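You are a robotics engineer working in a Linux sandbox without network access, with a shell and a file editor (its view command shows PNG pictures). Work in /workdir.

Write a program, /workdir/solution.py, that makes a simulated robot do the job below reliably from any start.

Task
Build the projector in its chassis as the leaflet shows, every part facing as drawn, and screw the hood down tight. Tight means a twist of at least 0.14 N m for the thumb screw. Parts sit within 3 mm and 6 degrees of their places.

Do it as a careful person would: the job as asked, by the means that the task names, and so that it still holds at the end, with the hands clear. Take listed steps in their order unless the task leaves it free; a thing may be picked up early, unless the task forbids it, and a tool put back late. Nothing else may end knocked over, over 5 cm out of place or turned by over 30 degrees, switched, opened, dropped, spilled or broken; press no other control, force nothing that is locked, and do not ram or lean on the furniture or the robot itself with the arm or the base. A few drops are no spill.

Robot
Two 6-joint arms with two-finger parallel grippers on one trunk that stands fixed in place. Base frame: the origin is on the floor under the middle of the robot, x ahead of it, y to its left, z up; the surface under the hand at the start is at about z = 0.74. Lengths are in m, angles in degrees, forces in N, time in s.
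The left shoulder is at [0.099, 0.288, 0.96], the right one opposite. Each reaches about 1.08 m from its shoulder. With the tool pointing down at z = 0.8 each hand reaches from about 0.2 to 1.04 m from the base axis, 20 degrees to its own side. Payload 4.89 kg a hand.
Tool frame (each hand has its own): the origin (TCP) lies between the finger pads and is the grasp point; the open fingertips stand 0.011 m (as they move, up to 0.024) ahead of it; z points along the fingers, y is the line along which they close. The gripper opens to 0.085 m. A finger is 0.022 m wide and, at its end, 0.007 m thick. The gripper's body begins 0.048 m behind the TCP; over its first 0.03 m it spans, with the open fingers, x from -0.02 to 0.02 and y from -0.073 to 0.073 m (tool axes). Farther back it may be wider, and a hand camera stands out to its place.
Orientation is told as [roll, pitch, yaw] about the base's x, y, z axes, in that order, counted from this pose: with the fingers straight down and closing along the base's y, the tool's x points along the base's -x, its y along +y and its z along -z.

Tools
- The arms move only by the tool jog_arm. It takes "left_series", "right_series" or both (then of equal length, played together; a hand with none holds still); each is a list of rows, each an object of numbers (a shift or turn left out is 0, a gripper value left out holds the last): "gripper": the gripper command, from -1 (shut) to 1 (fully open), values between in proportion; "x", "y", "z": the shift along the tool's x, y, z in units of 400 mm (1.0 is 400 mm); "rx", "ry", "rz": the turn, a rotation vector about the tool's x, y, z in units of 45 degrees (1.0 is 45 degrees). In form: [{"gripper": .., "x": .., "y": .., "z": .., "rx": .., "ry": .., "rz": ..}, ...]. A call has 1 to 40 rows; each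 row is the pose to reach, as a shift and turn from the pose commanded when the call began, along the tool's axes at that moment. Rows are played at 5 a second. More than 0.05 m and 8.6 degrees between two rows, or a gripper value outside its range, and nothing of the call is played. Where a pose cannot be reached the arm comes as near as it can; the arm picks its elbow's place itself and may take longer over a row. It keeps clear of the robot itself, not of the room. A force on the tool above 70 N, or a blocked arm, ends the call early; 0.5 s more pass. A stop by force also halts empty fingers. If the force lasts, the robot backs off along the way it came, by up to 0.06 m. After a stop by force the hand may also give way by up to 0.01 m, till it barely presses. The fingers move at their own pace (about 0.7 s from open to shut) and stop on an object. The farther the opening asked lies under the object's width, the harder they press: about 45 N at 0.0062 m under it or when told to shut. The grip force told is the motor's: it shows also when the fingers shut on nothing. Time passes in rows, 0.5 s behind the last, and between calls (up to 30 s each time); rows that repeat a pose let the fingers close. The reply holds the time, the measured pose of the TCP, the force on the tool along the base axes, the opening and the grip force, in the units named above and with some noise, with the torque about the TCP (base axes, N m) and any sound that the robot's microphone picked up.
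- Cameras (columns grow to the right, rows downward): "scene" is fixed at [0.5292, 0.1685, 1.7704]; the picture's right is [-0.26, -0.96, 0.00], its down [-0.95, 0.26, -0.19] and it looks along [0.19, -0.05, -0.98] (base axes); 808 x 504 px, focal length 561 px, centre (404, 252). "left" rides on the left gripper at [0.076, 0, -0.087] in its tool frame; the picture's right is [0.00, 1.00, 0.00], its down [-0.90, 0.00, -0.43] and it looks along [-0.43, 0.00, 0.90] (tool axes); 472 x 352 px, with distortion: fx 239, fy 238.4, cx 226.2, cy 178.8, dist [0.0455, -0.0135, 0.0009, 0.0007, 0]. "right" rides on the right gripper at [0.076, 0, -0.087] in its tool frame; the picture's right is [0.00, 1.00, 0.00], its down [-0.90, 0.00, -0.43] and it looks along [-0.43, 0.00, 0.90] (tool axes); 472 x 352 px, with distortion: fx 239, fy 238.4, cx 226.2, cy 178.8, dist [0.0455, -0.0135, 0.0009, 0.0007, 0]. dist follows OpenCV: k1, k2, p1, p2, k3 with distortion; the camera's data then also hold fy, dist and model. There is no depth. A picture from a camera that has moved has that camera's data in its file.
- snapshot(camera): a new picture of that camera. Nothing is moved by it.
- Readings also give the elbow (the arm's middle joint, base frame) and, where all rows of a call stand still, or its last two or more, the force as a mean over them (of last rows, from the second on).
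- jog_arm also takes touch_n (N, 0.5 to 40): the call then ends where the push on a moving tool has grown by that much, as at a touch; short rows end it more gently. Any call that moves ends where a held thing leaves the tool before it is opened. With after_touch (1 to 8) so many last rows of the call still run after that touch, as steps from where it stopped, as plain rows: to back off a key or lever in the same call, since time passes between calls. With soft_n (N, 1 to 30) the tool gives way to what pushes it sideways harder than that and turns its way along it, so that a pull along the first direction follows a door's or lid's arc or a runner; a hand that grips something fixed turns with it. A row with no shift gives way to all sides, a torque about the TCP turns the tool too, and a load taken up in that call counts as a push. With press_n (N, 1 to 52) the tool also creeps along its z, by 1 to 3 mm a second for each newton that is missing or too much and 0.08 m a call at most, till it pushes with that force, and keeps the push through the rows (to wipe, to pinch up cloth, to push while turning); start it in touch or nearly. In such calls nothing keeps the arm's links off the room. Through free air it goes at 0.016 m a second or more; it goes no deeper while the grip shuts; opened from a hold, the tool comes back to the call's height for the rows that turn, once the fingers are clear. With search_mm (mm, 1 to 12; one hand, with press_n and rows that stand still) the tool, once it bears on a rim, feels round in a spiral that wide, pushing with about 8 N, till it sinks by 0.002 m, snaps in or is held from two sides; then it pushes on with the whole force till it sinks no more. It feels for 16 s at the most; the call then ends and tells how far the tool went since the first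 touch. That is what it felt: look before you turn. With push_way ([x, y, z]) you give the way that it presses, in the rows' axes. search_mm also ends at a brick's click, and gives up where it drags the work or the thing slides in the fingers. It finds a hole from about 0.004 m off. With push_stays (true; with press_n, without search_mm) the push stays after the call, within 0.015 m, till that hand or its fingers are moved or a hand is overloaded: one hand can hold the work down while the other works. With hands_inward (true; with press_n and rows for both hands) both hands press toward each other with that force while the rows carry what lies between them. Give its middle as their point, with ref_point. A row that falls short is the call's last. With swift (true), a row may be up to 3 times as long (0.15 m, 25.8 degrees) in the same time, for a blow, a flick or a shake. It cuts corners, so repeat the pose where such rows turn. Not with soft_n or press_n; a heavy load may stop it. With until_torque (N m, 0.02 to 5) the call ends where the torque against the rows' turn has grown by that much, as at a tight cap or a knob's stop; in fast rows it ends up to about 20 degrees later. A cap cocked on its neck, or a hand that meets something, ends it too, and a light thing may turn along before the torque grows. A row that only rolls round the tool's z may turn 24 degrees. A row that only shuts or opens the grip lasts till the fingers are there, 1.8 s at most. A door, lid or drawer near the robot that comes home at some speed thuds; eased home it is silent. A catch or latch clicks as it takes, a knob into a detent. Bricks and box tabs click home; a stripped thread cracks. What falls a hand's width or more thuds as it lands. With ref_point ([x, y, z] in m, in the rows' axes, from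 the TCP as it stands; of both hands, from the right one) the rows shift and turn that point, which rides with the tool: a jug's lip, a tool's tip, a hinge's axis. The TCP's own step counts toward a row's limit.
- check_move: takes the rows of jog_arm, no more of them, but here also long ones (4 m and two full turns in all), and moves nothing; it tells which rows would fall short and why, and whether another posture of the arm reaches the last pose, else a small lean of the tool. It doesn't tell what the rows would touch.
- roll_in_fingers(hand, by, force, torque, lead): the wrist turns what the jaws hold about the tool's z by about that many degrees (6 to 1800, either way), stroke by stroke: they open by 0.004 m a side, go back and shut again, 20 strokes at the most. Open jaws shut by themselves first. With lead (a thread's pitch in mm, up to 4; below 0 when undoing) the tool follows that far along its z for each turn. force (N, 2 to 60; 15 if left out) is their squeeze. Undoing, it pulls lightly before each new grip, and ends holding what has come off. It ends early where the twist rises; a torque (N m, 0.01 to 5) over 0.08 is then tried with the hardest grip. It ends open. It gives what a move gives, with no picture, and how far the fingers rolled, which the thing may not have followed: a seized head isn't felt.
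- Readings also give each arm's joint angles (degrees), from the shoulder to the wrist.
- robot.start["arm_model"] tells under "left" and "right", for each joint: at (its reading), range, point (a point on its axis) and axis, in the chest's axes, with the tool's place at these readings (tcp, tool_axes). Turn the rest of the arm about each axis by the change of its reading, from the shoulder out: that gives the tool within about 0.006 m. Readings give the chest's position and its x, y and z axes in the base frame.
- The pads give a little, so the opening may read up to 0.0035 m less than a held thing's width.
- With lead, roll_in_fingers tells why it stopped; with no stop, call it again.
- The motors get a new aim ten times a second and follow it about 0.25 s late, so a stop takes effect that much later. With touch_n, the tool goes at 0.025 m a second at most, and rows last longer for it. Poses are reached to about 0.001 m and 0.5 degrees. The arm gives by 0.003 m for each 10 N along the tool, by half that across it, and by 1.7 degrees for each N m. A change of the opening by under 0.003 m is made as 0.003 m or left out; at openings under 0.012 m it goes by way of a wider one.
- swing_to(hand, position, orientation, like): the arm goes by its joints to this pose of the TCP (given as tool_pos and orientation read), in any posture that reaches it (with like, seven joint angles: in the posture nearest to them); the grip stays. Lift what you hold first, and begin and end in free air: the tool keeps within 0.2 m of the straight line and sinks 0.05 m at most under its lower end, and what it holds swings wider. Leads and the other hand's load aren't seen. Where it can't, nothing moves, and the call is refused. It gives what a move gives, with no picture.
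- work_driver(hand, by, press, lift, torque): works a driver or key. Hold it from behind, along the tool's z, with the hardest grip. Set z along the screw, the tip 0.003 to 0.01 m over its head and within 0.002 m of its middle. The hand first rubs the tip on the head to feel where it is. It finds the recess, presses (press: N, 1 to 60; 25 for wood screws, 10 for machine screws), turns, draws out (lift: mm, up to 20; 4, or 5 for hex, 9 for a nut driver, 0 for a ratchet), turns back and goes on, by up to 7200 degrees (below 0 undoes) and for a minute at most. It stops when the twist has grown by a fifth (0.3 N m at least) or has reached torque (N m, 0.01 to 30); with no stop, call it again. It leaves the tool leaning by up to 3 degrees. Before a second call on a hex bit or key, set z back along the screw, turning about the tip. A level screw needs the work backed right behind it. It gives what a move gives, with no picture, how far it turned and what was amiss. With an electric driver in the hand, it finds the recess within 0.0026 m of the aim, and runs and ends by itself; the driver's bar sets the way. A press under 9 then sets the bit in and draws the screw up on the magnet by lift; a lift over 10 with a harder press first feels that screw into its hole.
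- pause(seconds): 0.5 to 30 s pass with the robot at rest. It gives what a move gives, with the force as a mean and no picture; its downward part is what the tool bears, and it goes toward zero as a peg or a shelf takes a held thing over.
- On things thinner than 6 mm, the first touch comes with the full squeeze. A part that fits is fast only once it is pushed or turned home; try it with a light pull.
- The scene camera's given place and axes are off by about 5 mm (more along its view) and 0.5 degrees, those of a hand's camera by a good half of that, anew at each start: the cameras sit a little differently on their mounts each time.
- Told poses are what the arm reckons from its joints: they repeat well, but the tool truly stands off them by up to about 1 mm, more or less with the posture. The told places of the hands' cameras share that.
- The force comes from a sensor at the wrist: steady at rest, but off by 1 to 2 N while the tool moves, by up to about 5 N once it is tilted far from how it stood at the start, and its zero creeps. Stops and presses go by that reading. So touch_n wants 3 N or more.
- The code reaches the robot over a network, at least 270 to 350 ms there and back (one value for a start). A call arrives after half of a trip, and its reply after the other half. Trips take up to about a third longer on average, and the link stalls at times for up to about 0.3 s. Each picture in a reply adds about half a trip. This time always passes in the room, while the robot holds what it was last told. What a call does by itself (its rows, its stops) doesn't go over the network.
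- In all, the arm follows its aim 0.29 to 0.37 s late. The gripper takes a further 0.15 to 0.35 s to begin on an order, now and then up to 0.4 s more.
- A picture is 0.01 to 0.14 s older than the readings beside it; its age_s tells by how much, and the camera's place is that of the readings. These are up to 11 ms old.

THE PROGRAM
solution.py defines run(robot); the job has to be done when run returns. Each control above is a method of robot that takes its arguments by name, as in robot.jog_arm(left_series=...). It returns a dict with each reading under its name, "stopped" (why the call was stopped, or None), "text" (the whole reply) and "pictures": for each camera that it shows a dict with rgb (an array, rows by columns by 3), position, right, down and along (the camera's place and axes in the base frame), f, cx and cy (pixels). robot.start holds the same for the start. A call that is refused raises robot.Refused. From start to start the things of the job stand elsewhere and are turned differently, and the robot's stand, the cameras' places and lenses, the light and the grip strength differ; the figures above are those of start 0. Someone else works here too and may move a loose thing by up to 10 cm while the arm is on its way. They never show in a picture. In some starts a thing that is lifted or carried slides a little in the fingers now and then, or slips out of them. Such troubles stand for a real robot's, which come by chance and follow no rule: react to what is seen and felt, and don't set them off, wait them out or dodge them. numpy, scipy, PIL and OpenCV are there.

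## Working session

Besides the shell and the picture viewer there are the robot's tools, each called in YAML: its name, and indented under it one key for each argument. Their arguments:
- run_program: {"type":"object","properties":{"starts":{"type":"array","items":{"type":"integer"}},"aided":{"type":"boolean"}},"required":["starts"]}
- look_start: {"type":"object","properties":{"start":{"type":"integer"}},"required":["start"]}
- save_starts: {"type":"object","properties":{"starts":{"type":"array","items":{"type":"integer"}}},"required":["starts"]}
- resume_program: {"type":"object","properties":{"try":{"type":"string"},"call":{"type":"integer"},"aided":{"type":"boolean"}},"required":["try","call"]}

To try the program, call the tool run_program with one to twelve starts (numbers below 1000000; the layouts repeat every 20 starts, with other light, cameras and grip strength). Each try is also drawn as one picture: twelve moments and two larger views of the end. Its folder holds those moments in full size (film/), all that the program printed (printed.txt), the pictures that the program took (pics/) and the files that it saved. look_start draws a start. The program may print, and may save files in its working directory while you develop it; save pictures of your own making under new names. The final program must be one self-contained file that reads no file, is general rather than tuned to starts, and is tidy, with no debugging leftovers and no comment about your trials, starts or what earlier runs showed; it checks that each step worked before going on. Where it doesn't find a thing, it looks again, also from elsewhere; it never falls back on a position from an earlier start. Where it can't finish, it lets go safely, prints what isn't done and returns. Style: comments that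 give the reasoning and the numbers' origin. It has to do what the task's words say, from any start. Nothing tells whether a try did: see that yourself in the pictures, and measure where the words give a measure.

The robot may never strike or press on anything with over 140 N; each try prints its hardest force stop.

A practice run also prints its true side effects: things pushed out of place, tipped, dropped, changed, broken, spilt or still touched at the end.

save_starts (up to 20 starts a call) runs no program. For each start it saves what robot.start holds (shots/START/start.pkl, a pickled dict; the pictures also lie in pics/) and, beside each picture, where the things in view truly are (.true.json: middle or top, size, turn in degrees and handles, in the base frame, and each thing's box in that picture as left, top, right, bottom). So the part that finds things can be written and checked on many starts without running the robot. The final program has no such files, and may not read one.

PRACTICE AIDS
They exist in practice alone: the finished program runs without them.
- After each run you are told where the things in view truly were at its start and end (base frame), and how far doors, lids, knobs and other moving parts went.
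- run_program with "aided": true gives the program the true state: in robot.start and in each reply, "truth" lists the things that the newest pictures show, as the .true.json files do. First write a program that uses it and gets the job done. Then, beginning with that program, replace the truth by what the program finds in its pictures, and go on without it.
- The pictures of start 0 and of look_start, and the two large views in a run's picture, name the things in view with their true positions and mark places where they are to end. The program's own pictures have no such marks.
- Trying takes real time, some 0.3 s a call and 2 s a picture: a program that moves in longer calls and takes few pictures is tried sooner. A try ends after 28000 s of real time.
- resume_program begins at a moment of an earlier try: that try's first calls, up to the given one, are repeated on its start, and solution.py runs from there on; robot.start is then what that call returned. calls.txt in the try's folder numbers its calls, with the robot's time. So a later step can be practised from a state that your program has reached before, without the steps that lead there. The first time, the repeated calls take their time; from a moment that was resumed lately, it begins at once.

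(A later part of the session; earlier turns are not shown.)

View /workdir/dev/out/m0.png

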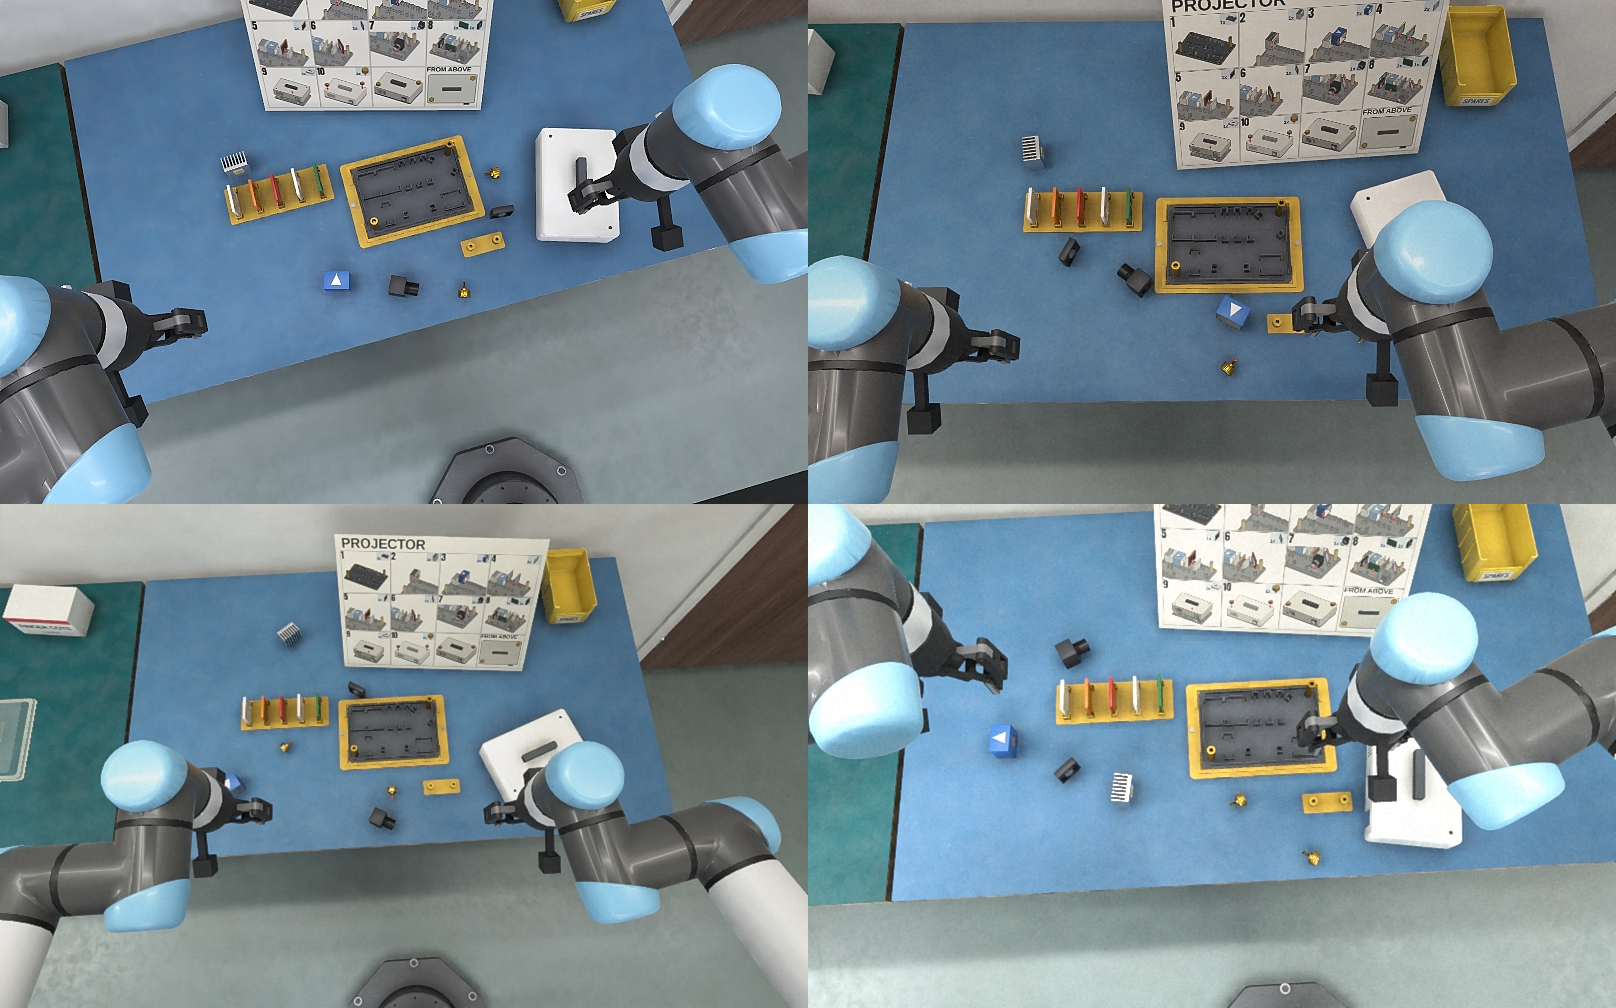

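View /workdir/dev/out/m4.png

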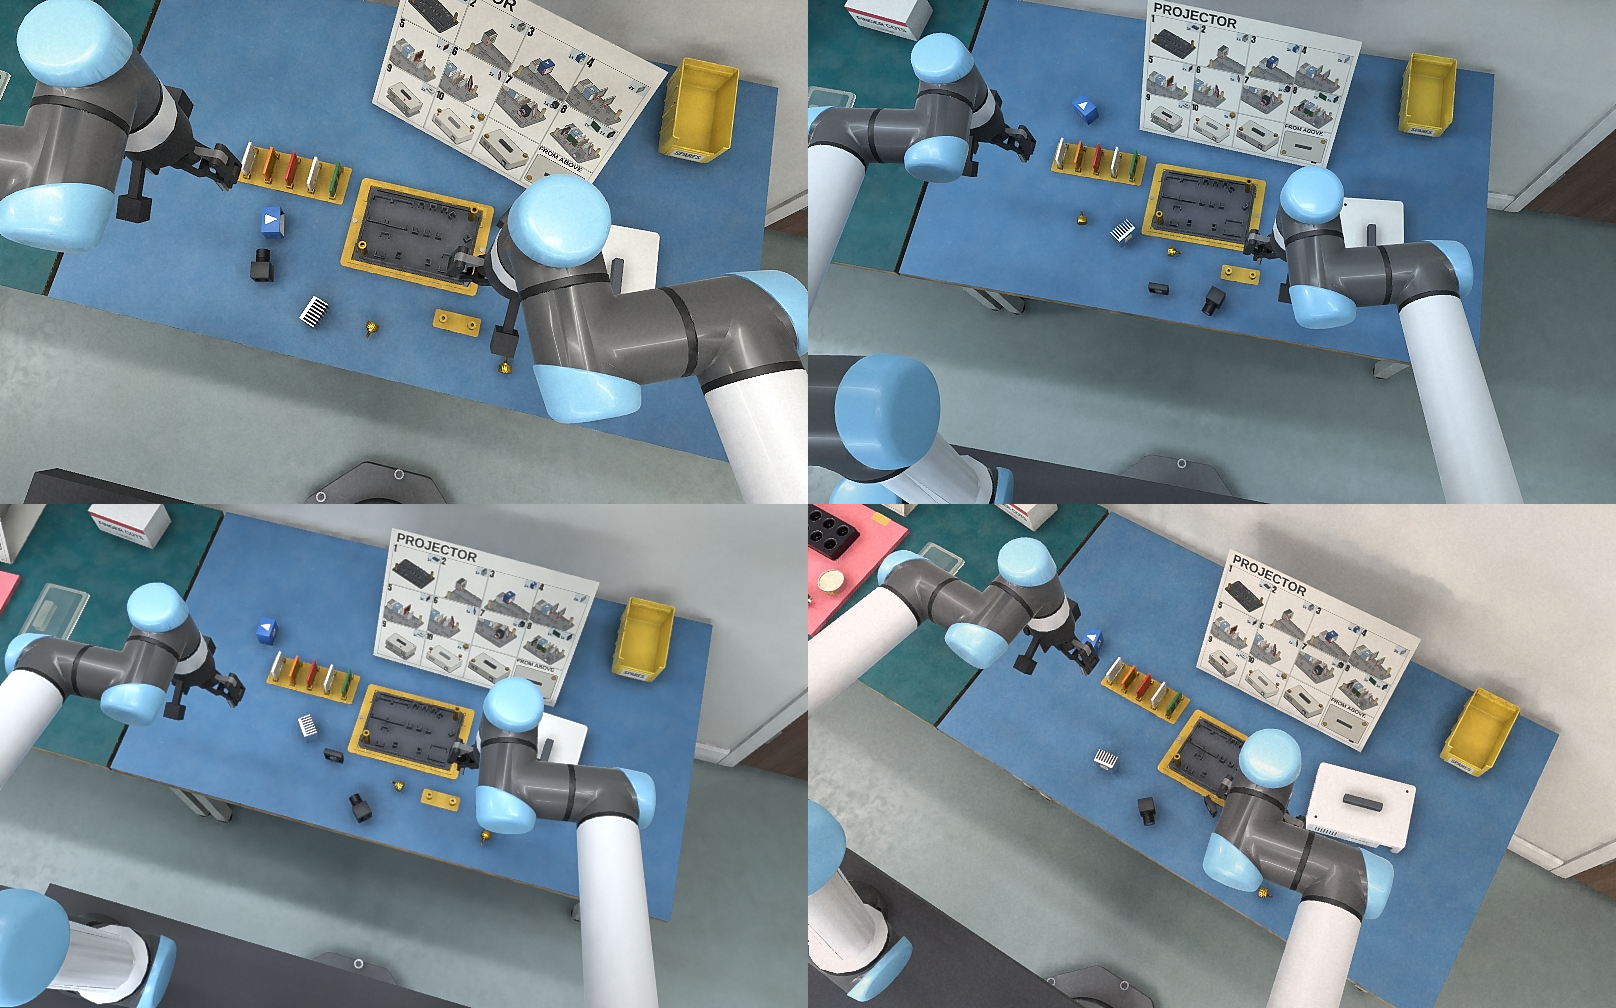

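```bash
cd /workdir; python3 -c "
import json,pickle,numpy as np
for s in range(20):
    t={}
    for c in ('scene','left','right'):
        for x in json.load(open(f'shots/{s}/pics/000_{c}.true.json'))['things']:
            t[(x['name'],tuple(x['centre']))]=x
    d=pickle.load(open(f'shots/{s}/start.pkl','rb'))
    o=[]
    for x in t.values():
        n=x['name']
        if n in('fresnel lens','picture panel','fold mirror'): continue
        o.append('%s(%.2f,%.2f,%d%s)'%(n.split()[-1][:4],x['centre'][0],x['centre'][1],x['yaw'],'' if x['tilt']==0 else ',t%d'%x['tilt']))
    print(s,' '.join(o))
    p=d['pictures']['scene']; print('     scene',p['position'],p['f'],'L',d['pictures']['left']['f'],'R',d['pictures']['right']['f'],d['left_tool_pos'],d['right_tool_pos'],d['chest position'], [ (x['name'][:3],x['yaw']) for x in sorted(t.values(),key=lambda x:-x['centre'][1]) if x['size'][0]==0.005 and x['yaw']!=-90], ''.join(x['name'][:2] for x in sorted(t.values(),key=lambda x:-x['centre'][1]) if x['size'][0]==0.005))
"
```

```text
0 bloc(0.96,0.38,-176) funn(0.69,0.25,-15) unit(0.65,0.13,-25) fan(0.74,-0.08,175) boar(0.89,0.23,-90) hood(0.75,-0.23,-17) scre(0.62,0.03,-15,t90) scre(0.82,-0.08,81,t90) chas(0.83,0.07,-90)
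     scene [0.5292 0.1685 1.7704] 561.3 L 239.0 R 239.0 [0.6319, 0.4462, 1.0873] [0.6653, -0.167, 1.0299] [-0.0, 0.0002, 0.9599] [] frpifofrdr
1 bloc(0.94,0.30,-82) funn(0.66,-0.04,151) unit(0.72,0.12,142) fan(0.76,0.23,-116) boar(0.84,0.14,-90) hood(0.78,-0.33,17) scre(0.58,-0.03,-42,t90) scre(0.62,-0.24,137,t90) chas(0.78,-0.03,-90)
     scene [ 4.3590e-01 -5.0000e-04  1.7752e+00] 648.0 L 239.0 R 239.0 [0.5624, 0.2944, 0.9884] [0.5812, -0.1611, 1.0494] [-0.0001, 0.0, 0.9601] [] frpifofrdr
2 bloc(1.03,0.25,38) funn(0.67,0.38,-148) unit(0.57,0.05,-29) fan(0.88,0.10,-33) boar(0.84,0.18,-90) hood(0.69,-0.29,-69) scre(0.76,0.26,-54,t90) scre(0.64,0.03,-179,t90) chas(0.78,0.02,-90)
     scene [0.4006 0.0223 1.7755] 482.9 L 239.0 R 239.0 [0.5512, 0.286, 1.008] [0.5273, -0.1889, 0.9864] [-0.0001, 0.0001, 0.9599] [] frpifofrdr
3 bloc(0.58,0.30,-98) funn(0.67,0.50,88) unit(0.83,0.38,26) fan(0.62,0.39,42) boar(0.74,0.23,-90) hood(0.57,-0.17,171) scre(0.55,0.12,112,t90) scre(0.46,0.01,58,t90) chas(0.68,0.07,-90) leaf(0.95,0.02,-96)
     scene [0.3392 0.1588 1.7425] 632.4 L 239.0 R 239.0 [0.6433, 0.455, 1.0632] [0.5605, -0.0175, 1.015] [-0.0, 0.0, 0.9598] [] frpifofrdr
4 bloc(0.50,0.21,71) funn(0.64,0.32,-75) unit(0.56,0.32,103) fan(0.75,-0.08,61) boar(0.74,0.23,-90) hood(0.66,-0.27,-177) scre(0.49,-0.12,6,t90) scre(0.50,0.11,167,t90) chas(0.68,0.07,-90) leaf(0.94,-0.02,-108)
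     scene [0.3898 0.0317 1.7992] 618.3 L 239.0 R 239.0 [0.5984, 0.348, 1.0847] [0.557, -0.0592, 1.0498] [-0.0001, -0.0, 0.96] [] frpifofrdr
5 bloc(0.64,0.17,-126) funn(0.91,0.32,-36) unit(0.52,-0.03,-110) fan(0.53,0.08,1) boar(0.79,0.18,-90) hood(0.69,-0.33,-174) scre(0.62,0.06,-89,t90) scre(0.66,0.27,15,t90) chas(0.73,0.02,-90)
     scene [ 0.1871 -0.0826  2.129 ] 692.4 L 239.0 R 239.0 [0.6618, 0.3736, 1.0218] [0.5394, -0.1526, 1.0508] [0.0001, 0.0, 0.9599] [] frpifofrdr
6 bloc(0.62,0.18,128) funn(0.82,0.35,91) unit(0.48,0.03,134) fan(0.57,0.11,178) boar(0.74,0.14,-90) hood(0.67,-0.32,176) scre(0.55,-0.03,75,t90) scre(0.49,-0.24,165,t90) chas(0.68,-0.03,-90)
     scene [ 0.121  -0.1669  2.1292] 692.4 L 239.0 R 239.0 [0.5402, 0.3085, 1.0178] [0.5204, -0.2074, 1.0365] [0.0001, -0.0001, 0.9599] [] frpifofrdr
7 bloc(0.60,0.19,-173) funn(0.83,0.38,103) unit(0.55,0.05,-48) fan(0.63,-0.06,-31) boar(0.79,0.14,-90) hood(0.79,-0.33,-75) scre(0.67,-0.20,-92,t90) scre(0.53,-0.25,-87,t90) chas(0.73,-0.03,-90)
     scene [ 0.2752 -0.2995  2.1686] 692.4 L 239.0 R 239.0 [0.6634, 0.2669, 1.0522] [0.5719, -0.1877, 1.0832] [0.0001, 0.0001, 0.96] [] frpifofrdr
8 bloc(0.69,0.05,-45) funn(0.66,-0.07,175) unit(0.74,0.18,-149) fan(0.78,0.05,98) boar(0.84,0.04,-90) hood(0.79,-0.50,164) scre(0.60,-0.35,-101,t90) scre(0.91,-0.18,110,t90) chas(0.78,-0.13,-90) leaf(1.04,-0.14,-92)
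     scene [0.3231 0.0229 2.1423] 692.4 L 239.0 R 239.0 [0.6535, 0.2575, 1.0221] [0.6848, -0.2685, 1.0309] [-0.0002, 0.0001, 0.9599] [] frpifofrdr
9 bloc(0.53,0.06,178) funn(0.69,0.20,-125) unit(0.55,-0.08,-155) fan(0.66,0.12,26) boar(0.79,0.09,-90) hood(0.71,-0.35,72) scre(0.53,-0.25,-138,t90) scre(0.85,-0.06,-143,t90) chas(0.73,-0.08,-90)
     scene [ 0.2892 -0.0913  1.7568] 575.7 L 239.0 R 239.0 [0.6855, 0.2465, 1.0272] [0.6875, -0.4056, 1.0009] [0.0, 0.0001, 0.9599] [] frpifofrdr
10 bloc(0.96,0.18,-92) funn(0.70,0.08,-121) unit(0.55,0.04,-84) fan(0.52,-0.12,-41) boar(0.79,0.09,-90) hood(0.70,-0.44,171) scre(0.70,-0.24,-76,t90) scre(0.77,-0.28,-177,t90) chas(0.73,-0.08,-90)
     scene [ 0.2781 -0.1174  1.7686] 543.4 L 239.0 R 239.0 [0.5335, 0.1718, 1.0836] [0.6365, -0.3477, 1.04] [0.0, 0.0001, 0.9601] [] frpifofrdr
11 bloc(0.75,0.06,-98) funn(0.72,0.13,38) unit(0.72,0.26,-126) fan(0.72,-0.31,109) boar(0.89,0.04,-90) hood(0.69,-0.47,72) scre(0.66,-0.07,172,t90) scre(0.93,-0.21,-111,t90) chas(0.83,-0.13,-90)
     scene [ 0.4816 -0.3016  1.8329] 585.1 L 239.0 R 239.0 [0.6425, 0.3076, 1.0177] [0.5976, -0.2502, 1.0122] [-0.0001, -0.0001, 0.96] [] frpifofrdr
12 bloc(0.70,0.13,100) funn(0.75,0.22,-11) unit(0.79,-0.17,113) fan(0.67,0.24,37) boar(0.89,0.14,-90) hood(0.85,-0.36,-85) scre(0.73,-0.23,-172,t90) scre(0.93,-0.10,51,t90) chas(0.83,-0.03,-90)
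     scene [ 0.4735 -0.1057  1.7926] 692.4 L 239.0 R 239.0 [0.579, 0.2578, 1.0864] [0.6907, -0.3831, 0.9853] [0.0, 0.0001, 0.96] [] frpifofrdr
13 bloc(0.54,0.26,119) funn(0.56,0.13,-106) unit(0.49,-0.04,69) fan(0.79,0.06,-78) boar(0.69,0.04,-90) hood(0.56,-0.42,132) scre(0.45,-0.12,-95,t90) scre(0.58,0.01,-34,t90) leaf(0.88,-0.24,-74) chas(0.63,-0.13,-90)
     scene [ 0.3825 -0.3334  1.7881] 519.9 L 239.0 R 239.0 [0.6291, 0.2711, 1.0151] [0.6445, -0.332, 1.0775] [-0.0001, -0.0, 0.9598] [] frpifofrdr
14 bloc(0.66,0.07,-168) funn(0.77,0.23,-139) unit(0.69,-0.03,-8) fan(0.72,0.03,-73) boar(0.89,0.09,-90) hood(0.85,-0.41,3) scre(0.93,-0.11,102,t90) scre(0.61,-0.01,-151,t90) chas(0.83,-0.08,-90)
     scene [0.5151 0.1509 1.7755] 501.5 L 239.0 R 239.0 [0.5773, 0.2481, 1.0001] [0.5725, -0.2269, 1.001] [-0.0001, -0.0001, 0.96] [] frpifofrdr
15 bloc(0.55,0.29,166) funn(0.53,0.00,-101) unit(0.83,0.32,134) fan(0.64,-0.18,-125) boar(0.74,0.14,-90) hood(0.70,-0.32,-94) scre(0.48,-0.21,161,t90) scre(0.50,-0.27,93,t90) chas(0.68,-0.03,-90) leaf(0.94,-0.10,-73)
     scene [0.303  0.1719 1.7514] 503.7 L 239.0 R 239.0 [0.6142, 0.3691, 0.9847] [0.5531, -0.0914, 1.0569] [0.0001, -0.0001, 0.96] [] frpifofrdr
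16 bloc(0.52,0.40,-29) funn(0.64,0.48,139) unit(0.54,0.28,-155) fan(0.58,0.39,99) boar(0.69,0.18,-90) hood(0.57,-0.29,-37) scre(0.47,0.00,52,t90) scre(0.54,-0.12,-89,t90) chas(0.63,0.02,-90) leaf(0.88,-0.05,-103)
     scene [0.2725 0.0977 1.8301] 692.4 L 239.0 R 239.0 [0.5327, 0.3844, 1.087] [0.5518, -0.0977, 1.0851] [-0.0, 0.0, 0.9601] [] frpifofrdr
17 bloc(0.66,0.15,-28) funn(0.72,0.30,113) unit(0.75,0.46,-36) fan(0.59,0.09,-17) boar(0.84,0.23,-90) hood(0.78,-0.23,100) scre(0.91,0.01,-45,t90) scre(0.59,-0.10,-79,t90) chas(0.78,0.07,-90)
     scene [0.5184 0.3507 1.7839] 480.1 L 239.0 R 239.0 [0.5444, 0.3445, 1.0405] [0.551, -0.1018, 1.0383] [0.0001, -0.0, 0.96] [] frpifofrdr
18 bloc(0.61,0.48,39) funn(0.53,0.34,-163) unit(0.44,0.20,-99) fan(0.72,0.12,-8) boar(0.69,0.23,-90) hood(0.66,-0.21,79) scre(0.47,0.12,-138,t90) scre(0.45,0.01,-80,t90) chas(0.63,0.07,-90) leaf(0.90,0.05,-99)
     scene [0.3397 0.1606 1.8477] 584.3 L 239.0 R 239.0 [0.5488, 0.4473, 1.0279] [0.5581, -0.052, 1.0891] [0.0001, -0.0001, 0.96] [] frpifofrdr
19 bloc(0.60,0.18,70) funn(0.97,0.25,35) unit(0.78,0.38,-124) fan(0.81,-0.21,-146) boar(0.84,0.14,-90) hood(0.66,-0.38,-67) scre(0.90,-0.28,-146,t90) scre(0.64,0.09,-96,t90) chas(0.78,-0.03,-90)
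     scene [ 0.4781 -0.2657  1.8042] 482.7 L 239.0 R 239.0 [0.6755, 0.4039, 1.0335] [0.5212, -0.2057, 1.0726] [0.0002, 0.0002, 0.9601] [] frpifofrdr
```

look_start:
  start: 3

```text
time: 0.0
left_tool_pos: [0.6433, 0.455, 1.0632]
left_orientation: [0.0, 0.0, 0.0]
left_contact_force: [0.0, 0.0, 0.0]
left_wrist_torque: [0.0, 0.0, 0.0]
left_finger_gap: 0.0853
left_grip_force: 0.0
left_joint angles: [-16.7, 11.3, 0.0, 89.2, 100.5, 90.0, -16.7]
left_elbow: [0.142, 0.4369, 1.3771]
right_tool_pos: [0.5605, -0.0175, 1.015]
right_orientation: [0.0, 0.0, -0.1]
right_contact_force: [0.0, 0.0, 0.0]
right_wrist_torque: [0.0, 0.0, 0.0]
right_finger_gap: 0.0853
right_grip_force: 0.0
right_joint angles: [26.8, 20.5, 0.0, 84.4, 105.0, 90.0, 26.8]
right_elbow: [0.1901, -0.3469, 1.358]
chest position: [-0.0, 0.0, 0.9598]
chest axes: [[1.0, 0.0, 0.0], [0.0, 1.0, 0.0], [0.0, 0.0, 1.0]]
pictures: runs/002_start3/pics/000_scene.png, runs/002_start3/pics/000_right.png, runs/002_start3/pics/000_left.png
```

```bash
cd /workdir; mkdir -p dev; cat > dev/lib0.py <<'EOF'
import numpy as np, pickle
from scipy.spatial.transform import Rotation as Rot
R0=np.diag([-1.,1.,-1.])
def rot(roll=0,pitch=0,yaw=0): return Rot.from_euler('xyz',[roll,pitch,yaw],degrees=True).as_matrix()@R0
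def Rz(a): return Rot.from_euler('z',a,degrees=True).as_matrix()
def eul(R): return Rot.from_matrix(R@R0.T).as_euler('xyz',degrees=True)
CAM_P=np.array([0.076,0,-0.087]); CAM_A=np.array([-0.43,0,0.903])
class Arm:
    def __init__(s,robot,hand,st):
        s.robot=robot; s.hand=hand; s.st=st; s.g=1.0
    @property
    def p(s): return np.array(s.st['last'][s.hand+'_tool_pos'])
    @property
    def R(s): return rot(*s.st['last'][s.hand+'_orientation'])
    def rd(s,k): return s.st['last'][s.hand+'_'+k]
    def jog(s,rows,**kw):
        r=s.robot.jog_arm(**{s.hand+'_series':rows},**kw); s.st['last']=r
        if r['stopped']: print('STOPPED',r['stopped'])
        return r
    def rows(s,p,R,step=0.045,ang=8,n=1):
        d=s.R.T@(np.array(p)-s.p); rv=Rot.from_matrix(s.R.T@R).as_rotvec(degrees=True)
        n=int(max(n,np.ceil(np.linalg.norm(d)/step),np.ceil(np.linalg.norm(rv)/ang)))
        return [dict(zip(('x','y','z','rx','ry','rz'),map(float,np.r_[d/0.4,rv/45]*(i+1)/n))) for i in range(n)]
    def move(s,p,R=None,step=0.045,hold=0,**kw):
        R=s.R if R is None else R
        rows=s.rows(p,R,step)
        return s.jog(rows+[rows[-1]]*hold,**kw)
    def grip(s,w,n=1):
        return s.jog([{'gripper':float(np.clip(w/0.085*2-1,-1,1))}]*n)
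    def swing(s,p,R,**kw):
        r=s.robot.swing_to(hand=s.hand,position=[float(v) for v in p],orientation=[float(v) for v in eul(R)],**kw); s.st['last']=r; return r
    def snap(s,name,cam=None):
        cam=cam or s.hand
        r=s.robot.snapshot(camera=cam)
        d=dict(r['pictures'][cam]); d['tool_p']=s.p; d['tool_R']=s.R; d['truth']=r.get('truth'); d['hand']=s.hand; d['gap']=s.rd('finger_gap')
        pickle.dump(d,open(name+'.pkl','wb')); return r
    def look(s,target,R,dist):
        cp=np.array(target)-dist*(R@CAM_A)
        return s.move(cp-R@CAM_P,R)
EOF
cat dev/lib0.py > solution.py; cat >> solution.py <<'EOF'
def run(robot):
    st={'last':robot.start}
    L=Arm(robot,'left',st); Rr=Arm(robot,'right',st)
    print([m for m in dir(robot) if not m.startswith('_')])
    r=Rr.move([0.6,-0.02,1.0],rot(0,-20,-6))
    print(r['text']); print(r.keys(), r['pictures'].keys())
    c=np.array([0.95,0.016,0.873]); yaw=-6
    up=Rz(yaw)@np.array([0.55,0,0.835]); lf=Rz(yaw)@np.array([0,1.,0])
    R=rot(0,-30,yaw)
    Rr.look(c,R,0.32); r=Rr.snap('leaf_all'); print(r['text'],r.keys())
    for i,u in enumerate((0.07,-0.02,-0.09)):
        for j,v in enumerate((0.15,0.05,-0.05,-0.15)):
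            Rr.look(c+u*up+v*lf,R,0.19); Rr.snap(f'leaf_{i}{j}')
    Rr.move([0.6,-0.02,1.0],rot(0,0,0))
EOF
```

```text
(no output)
```

run_program:
  starts: [3]
  aided: true

```text
start 3: the program ran to its end; ended at 32 s after 28 calls; force stops 0; side effects: none; picture: runs/003_start3/film.png
truly, at the start (base frame, m): finned lamp block middle [0.579, 0.3, 0.761], turned -98.0 degrees; blue light funnel middle [0.673, 0.496, 0.761], turned 88.0 degrees; fresnel lens middle [0.74, 0.395, 0.767], turned -90.0 degrees; picture panel middle [0.74, 0.355, 0.767], turned -90.0 degrees; fresnel lens middle [0.74, 0.275, 0.767], turned -90.0 degrees; fold mirror middle [0.74, 0.315, 0.767], turned -90.0 degrees; lens unit middle [0.831, 0.381, 0.76], turned 26.0 degrees; cooling fan middle [0.618, 0.391, 0.76], turned 42.0 degrees; driver board middle [0.74, 0.235, 0.765], turned -90.0 degrees; projector hood middle [0.57, -0.166, 0.774], turned 171.0 degrees; thumb screw middle [0.552, 0.118, 0.751], turned 112.0 degrees; thumb screw middle [0.459, 0.008, 0.751], turned 58.0 degrees; projector chassis middle [0.68, 0.07, 0.772], turned -90.0 degrees; projector leaflet middle [0.95, 0.016, 0.873], turned -96.0 degrees
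truly, at the end (base frame, m): finned lamp block middle [0.579, 0.3, 0.761], turned -98.0 degrees; blue light funnel middle [0.673, 0.496, 0.761], turned 88.0 degrees; fresnel lens middle [0.74, 0.395, 0.767], turned -90.0 degrees; picture panel middle [0.74, 0.355, 0.767], turned -90.0 degrees; fresnel lens middle [0.74, 0.275, 0.767], turned -90.0 degrees; fold mirror middle [0.74, 0.315, 0.767], turned -90.0 degrees; lens unit middle [0.831, 0.381, 0.76], turned 26.0 degrees; cooling fan middle [0.618, 0.391, 0.76], turned 42.0 degrees; driver board middle [0.74, 0.235, 0.765], turned -90.0 degrees; projector hood middle [0.57, -0.166, 0.774], turned 171.0 degrees; thumb screw middle [0.552, 0.118, 0.751], turned 112.0 degrees; thumb screw middle [0.459, 0.008, 0.751], turned 58.0 degrees; projector chassis middle [0.68, 0.07, 0.772], turned -90.0 degrees; projector leaflet middle [0.95, 0.016, 0.873], turned -96.0 degrees
['Refused', 'start']
time: 1.4
left_tool_pos: [0.6432, 0.4549, 1.0632]
left_orientation: [0.0, 0.0, 0.0]
left_contact_force: [0.0, 0.2, -0.2]
left_wrist_torque: [-0.01, 0.0, -0.01]
left_finger_gap: 0.0853
left_grip_force: 0.0
left_joint angles: [-16.7, 11.3, 0.0, 89.2, 100.5, 90.0, -16.7]
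left_elbow: [0.142, 0.4369, 1.3771]
right_tool_pos: [0.6002, -0.0198, 1.0003]
right_orientation: [-0.1, -19.8, -5.7]
right_contact_force: [-0.8, -0.5, -0.1]
right_wrist_torque: [0.06, -0.1, 0.01]
right_finger_gap: 0.0853
right_grip_force: 0.0
right_joint angles: [29.1, 20.1, 0.0, 94.0, 130.4, 101.3, 33.2]
right_elbow: [0.1842, -0.343, 1.3589]
right joints allow a turn about the tool's z of: [140.0, -200.0]
chest position: [-0.0, 0.0, 0.9598]
chest axes: [[1.0, 0.0, 0.0], [0.0, 1.0, 0.0], [0.0, 0.0, 1.0]]
dict_keys(['stopped', 'text', 'time', 'left_tool_pos', 'left_orientation', 'left_contact_force', 'left_wrist_torque', 'left_finger_gap', 'left_grip_force', 'left_joint angles', 'left_elbow', 'right_tool_pos', 'right_orientation', 'right_contact_force', 'right_wrist_torque', 'right_finger_gap', 'right_grip_force', 'right_joint angles', 'right_elbow', "right joints allow a turn about the tool's z of", 'chest position', 'chest axes', 'truth', 'pictures']) dict_keys([])
taken dict_keys(['stopped', 'text', 'taken', 'truth', 'pictures'])
```

```bash
cd /workdir; ls runs/003_start3 runs/003_start3/*/; cat runs/003_start3/calls.txt | head
```

```text
runs/003_start3:
calls.txt
film
film.png
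leaf_00.pkl
leaf_01.pkl
leaf_02.pkl
leaf_03.pkl
leaf_10.pkl
leaf_11.pkl
leaf_12.pkl
leaf_13.pkl
leaf_20.pkl
leaf_21.pkl
leaf_22.pkl
leaf_23.pkl
leaf_all.pkl
pics
printed.txt
solution.py

runs/003_start3/film/:
00_0s.png
01_5s.png
02_5s.png
03_11s.png
04_11s.png
05_18s.png
06_18s.png
07_23s.png
08_23s.png
09_29s.png
10_29s.png
11_32s.png

runs/003_start3/pics/:
000_left.json
000_left.png
000_right.json
000_right.png
000_scene.json
000_scene.png
003_right.json
003_right.png
006_right.json
006_right.png
008_right.json
008_right.png
010_right.json
010_right.png
013_right.json
013_right.png
015_right.json
015_right.png
017_right.json
017_right.png
020_right.json
020_right.png
022_right.json
022_right.png
024_right.json
024_right.png
027_right.json
027_right.png
029_right.json
029_right.png
032_right.json
032_right.png
1 1.4 s jog_arm
2 3.4 s jog_arm
3 3.6 s snapshot
4 5.4 s jog_arm
5 5.7 s snapshot
6 7.0 s jog_arm
7 7.3 s snapshot
8 9.2 s jog_arm
9 9.5 s snapshot
10 11.2 s jog_arm
```

View /workdir/runs/003_start3/film.png

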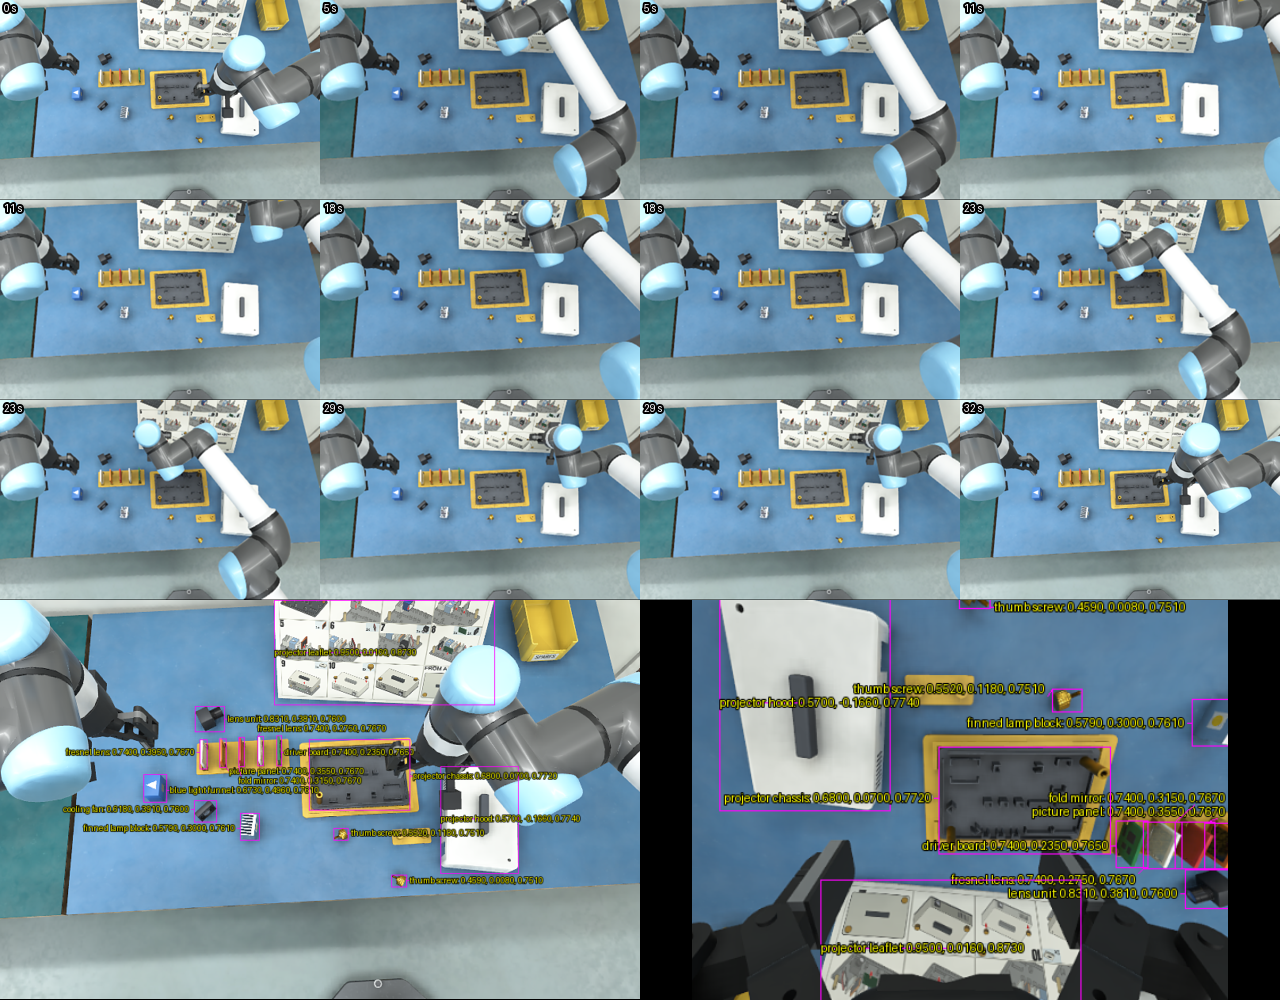

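```bash
cd /workdir; cat > dev/mont.py <<'EOF'
import sys,pickle,cv2,numpy as np,argparse
a=argparse.ArgumentParser(); a.add_argument('files',nargs='+'); a.add_argument('-o',default='dev/out/m.png'); a.add_argument('-s',type=float,default=1); a.add_argument('-c',type=int,default=2); a.add_argument('--crop',default=None); a.add_argument('-r',action='store_true')
a=a.parse_args()
ims=[]
for f in a.files:
    im=pickle.load(open(f,'rb'))['rgb'][...,::-1].copy() if f.endswith('pkl') else cv2.imread(f)
    if a.crop:
        x0,y0,x1,y1=map(int,a.crop.split(',')); im=im[y0:y1,x0:x1]
    if a.r: im=im[::-1,::-1]
    im=cv2.resize(np.ascontiguousarray(im),None,fx=a.s,fy=a.s,interpolation=cv2.INTER_CUBIC if a.s>=1 else cv2.INTER_AREA)
    cv2.putText(im,'/'.join(f.split('/')[-2:])[:-4],(3,12),0,0.42,(0,255,255),1)
    ims.append(im)
h=max(i.shape[0] for i in ims); w=max(i.shape[1] for i in ims)
ims=[np.pad(i,((0,h-i.shape[0]),(0,w-i.shape[1]),(0,0))) for i in ims]
while len(ims)%a.c: ims.append(ims[0]*0)
cv2.imwrite(a.o,np.vstack([np.hstack(ims[i:i+a.c]) for i in range(0,len(ims),a.c)]))
EOF
python3 dev/mont.py runs/003_start3/leaf_all.pkl -c 1 -s 2.5 -r -o dev/out/a.png; python3 dev/mont.py runs/003_start3/leaf_0?.pkl -s 3.4 -r --crop 120,90,340,290 -o dev/out/b.png
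```

```text
(no output)
```

View /workdir/dev/out/a.png

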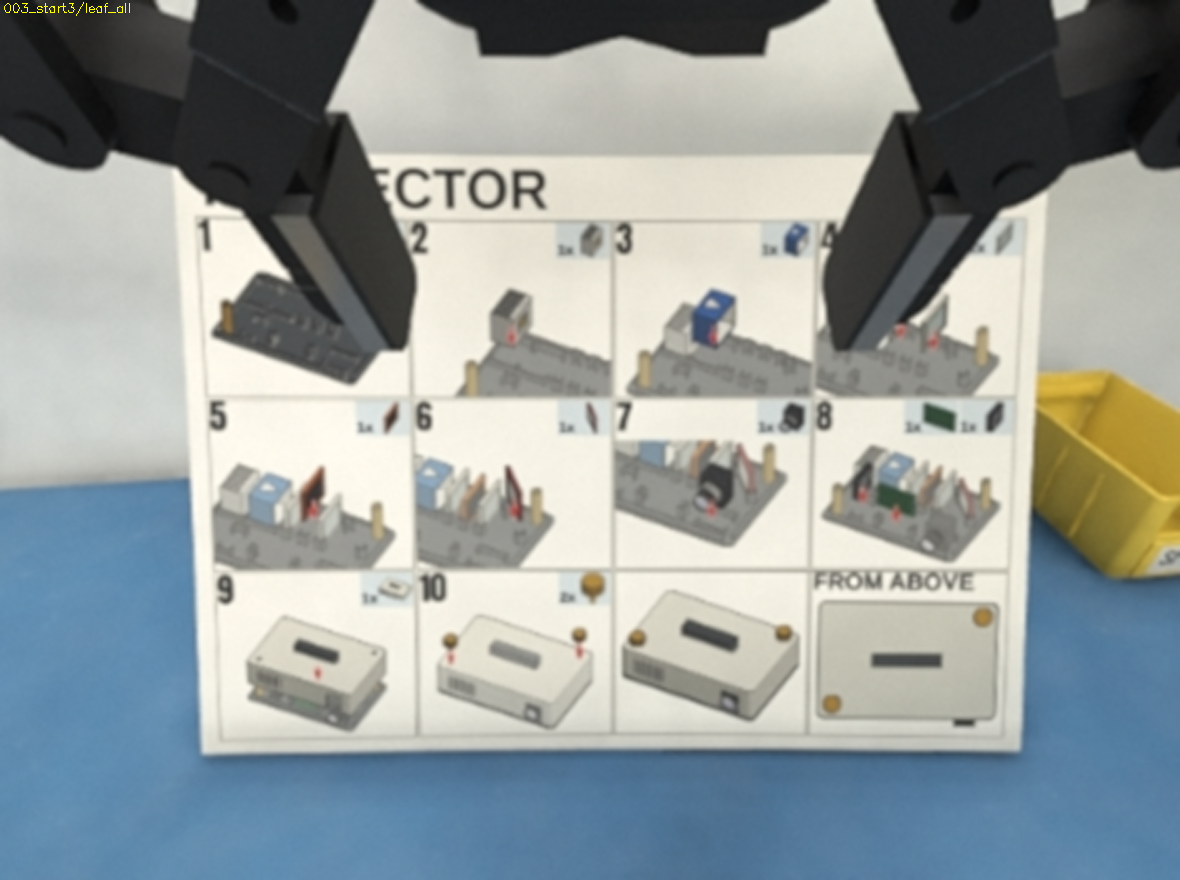

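View /workdir/dev/out/b.png

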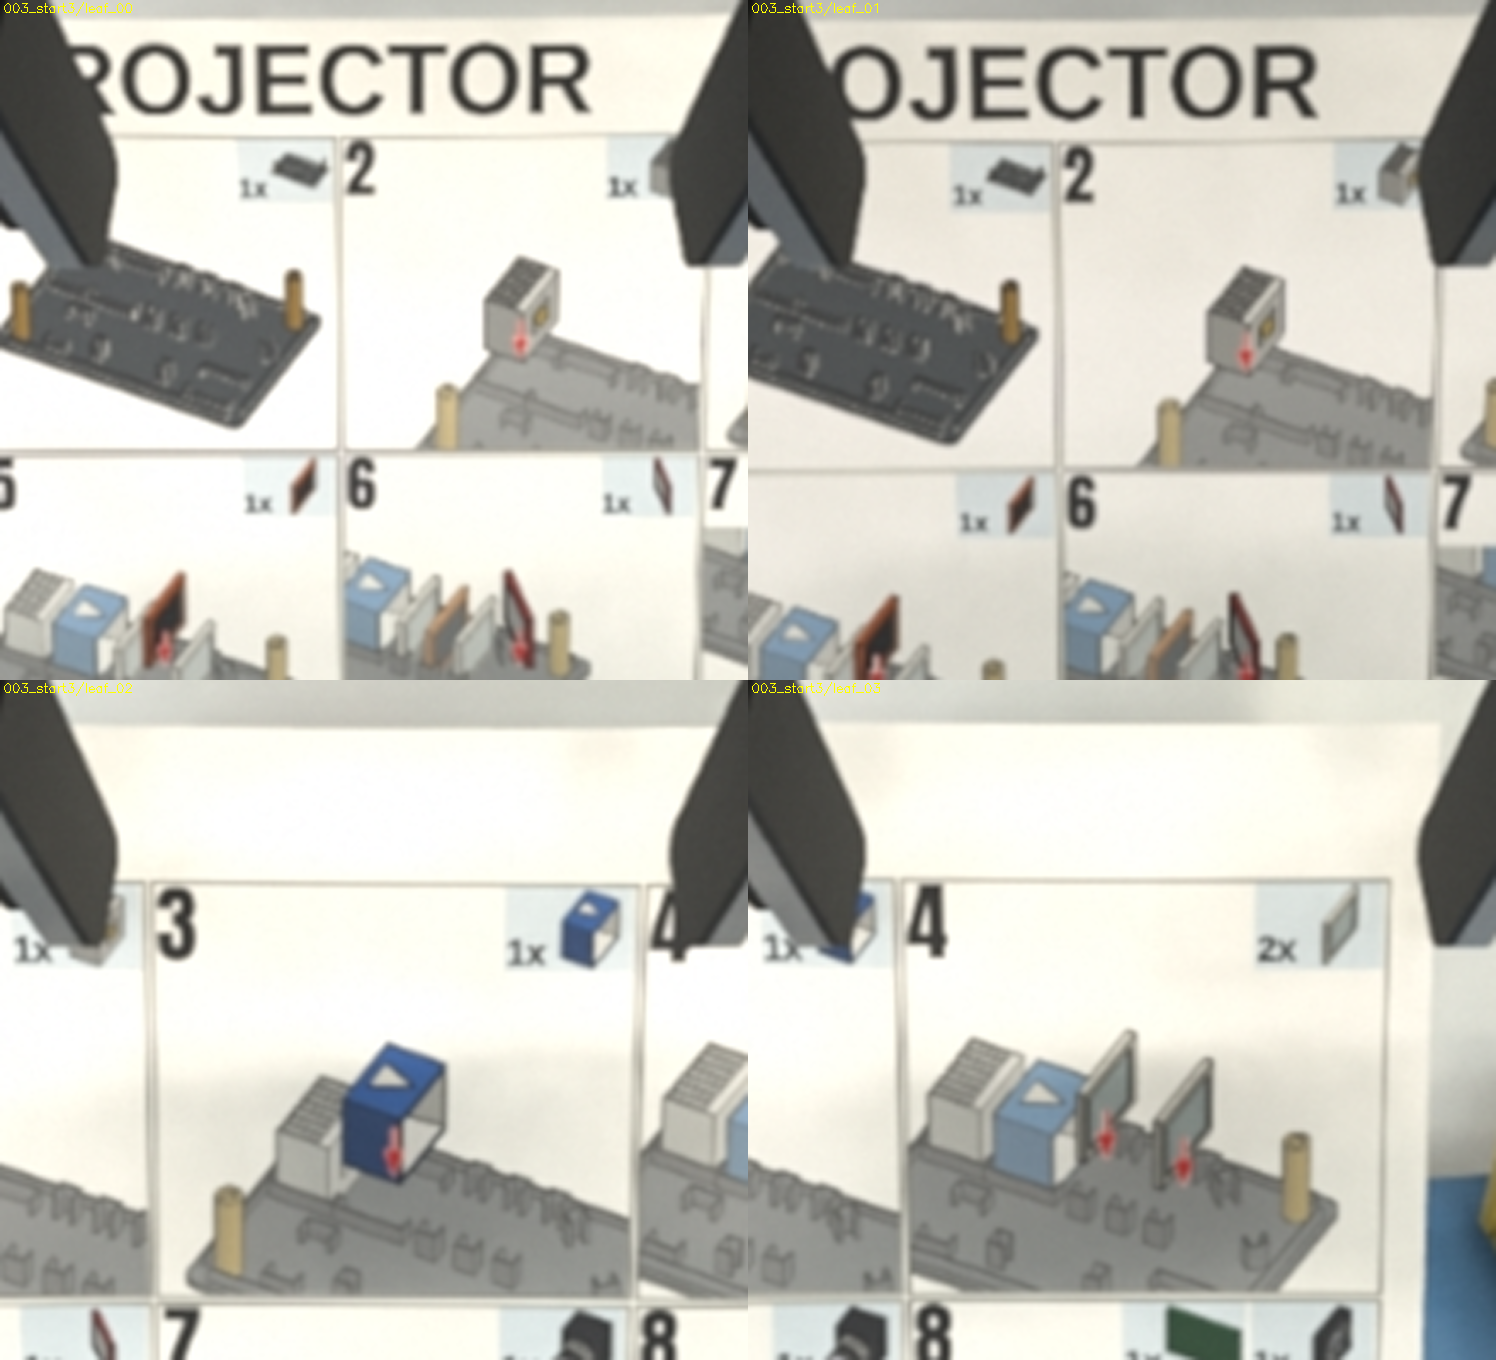

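```bash
cd /workdir; python3 dev/mont.py runs/003_start3/leaf_1?.pkl -s 4.2 -r --crop 140,110,320,270 -o dev/out/a.png;  python3 dev/mont.py runs/003_start3/leaf_2?.pkl -s 3 -r --crop 140,100,320,260 -o dev/out/b.png
```

```text
(no output)
```

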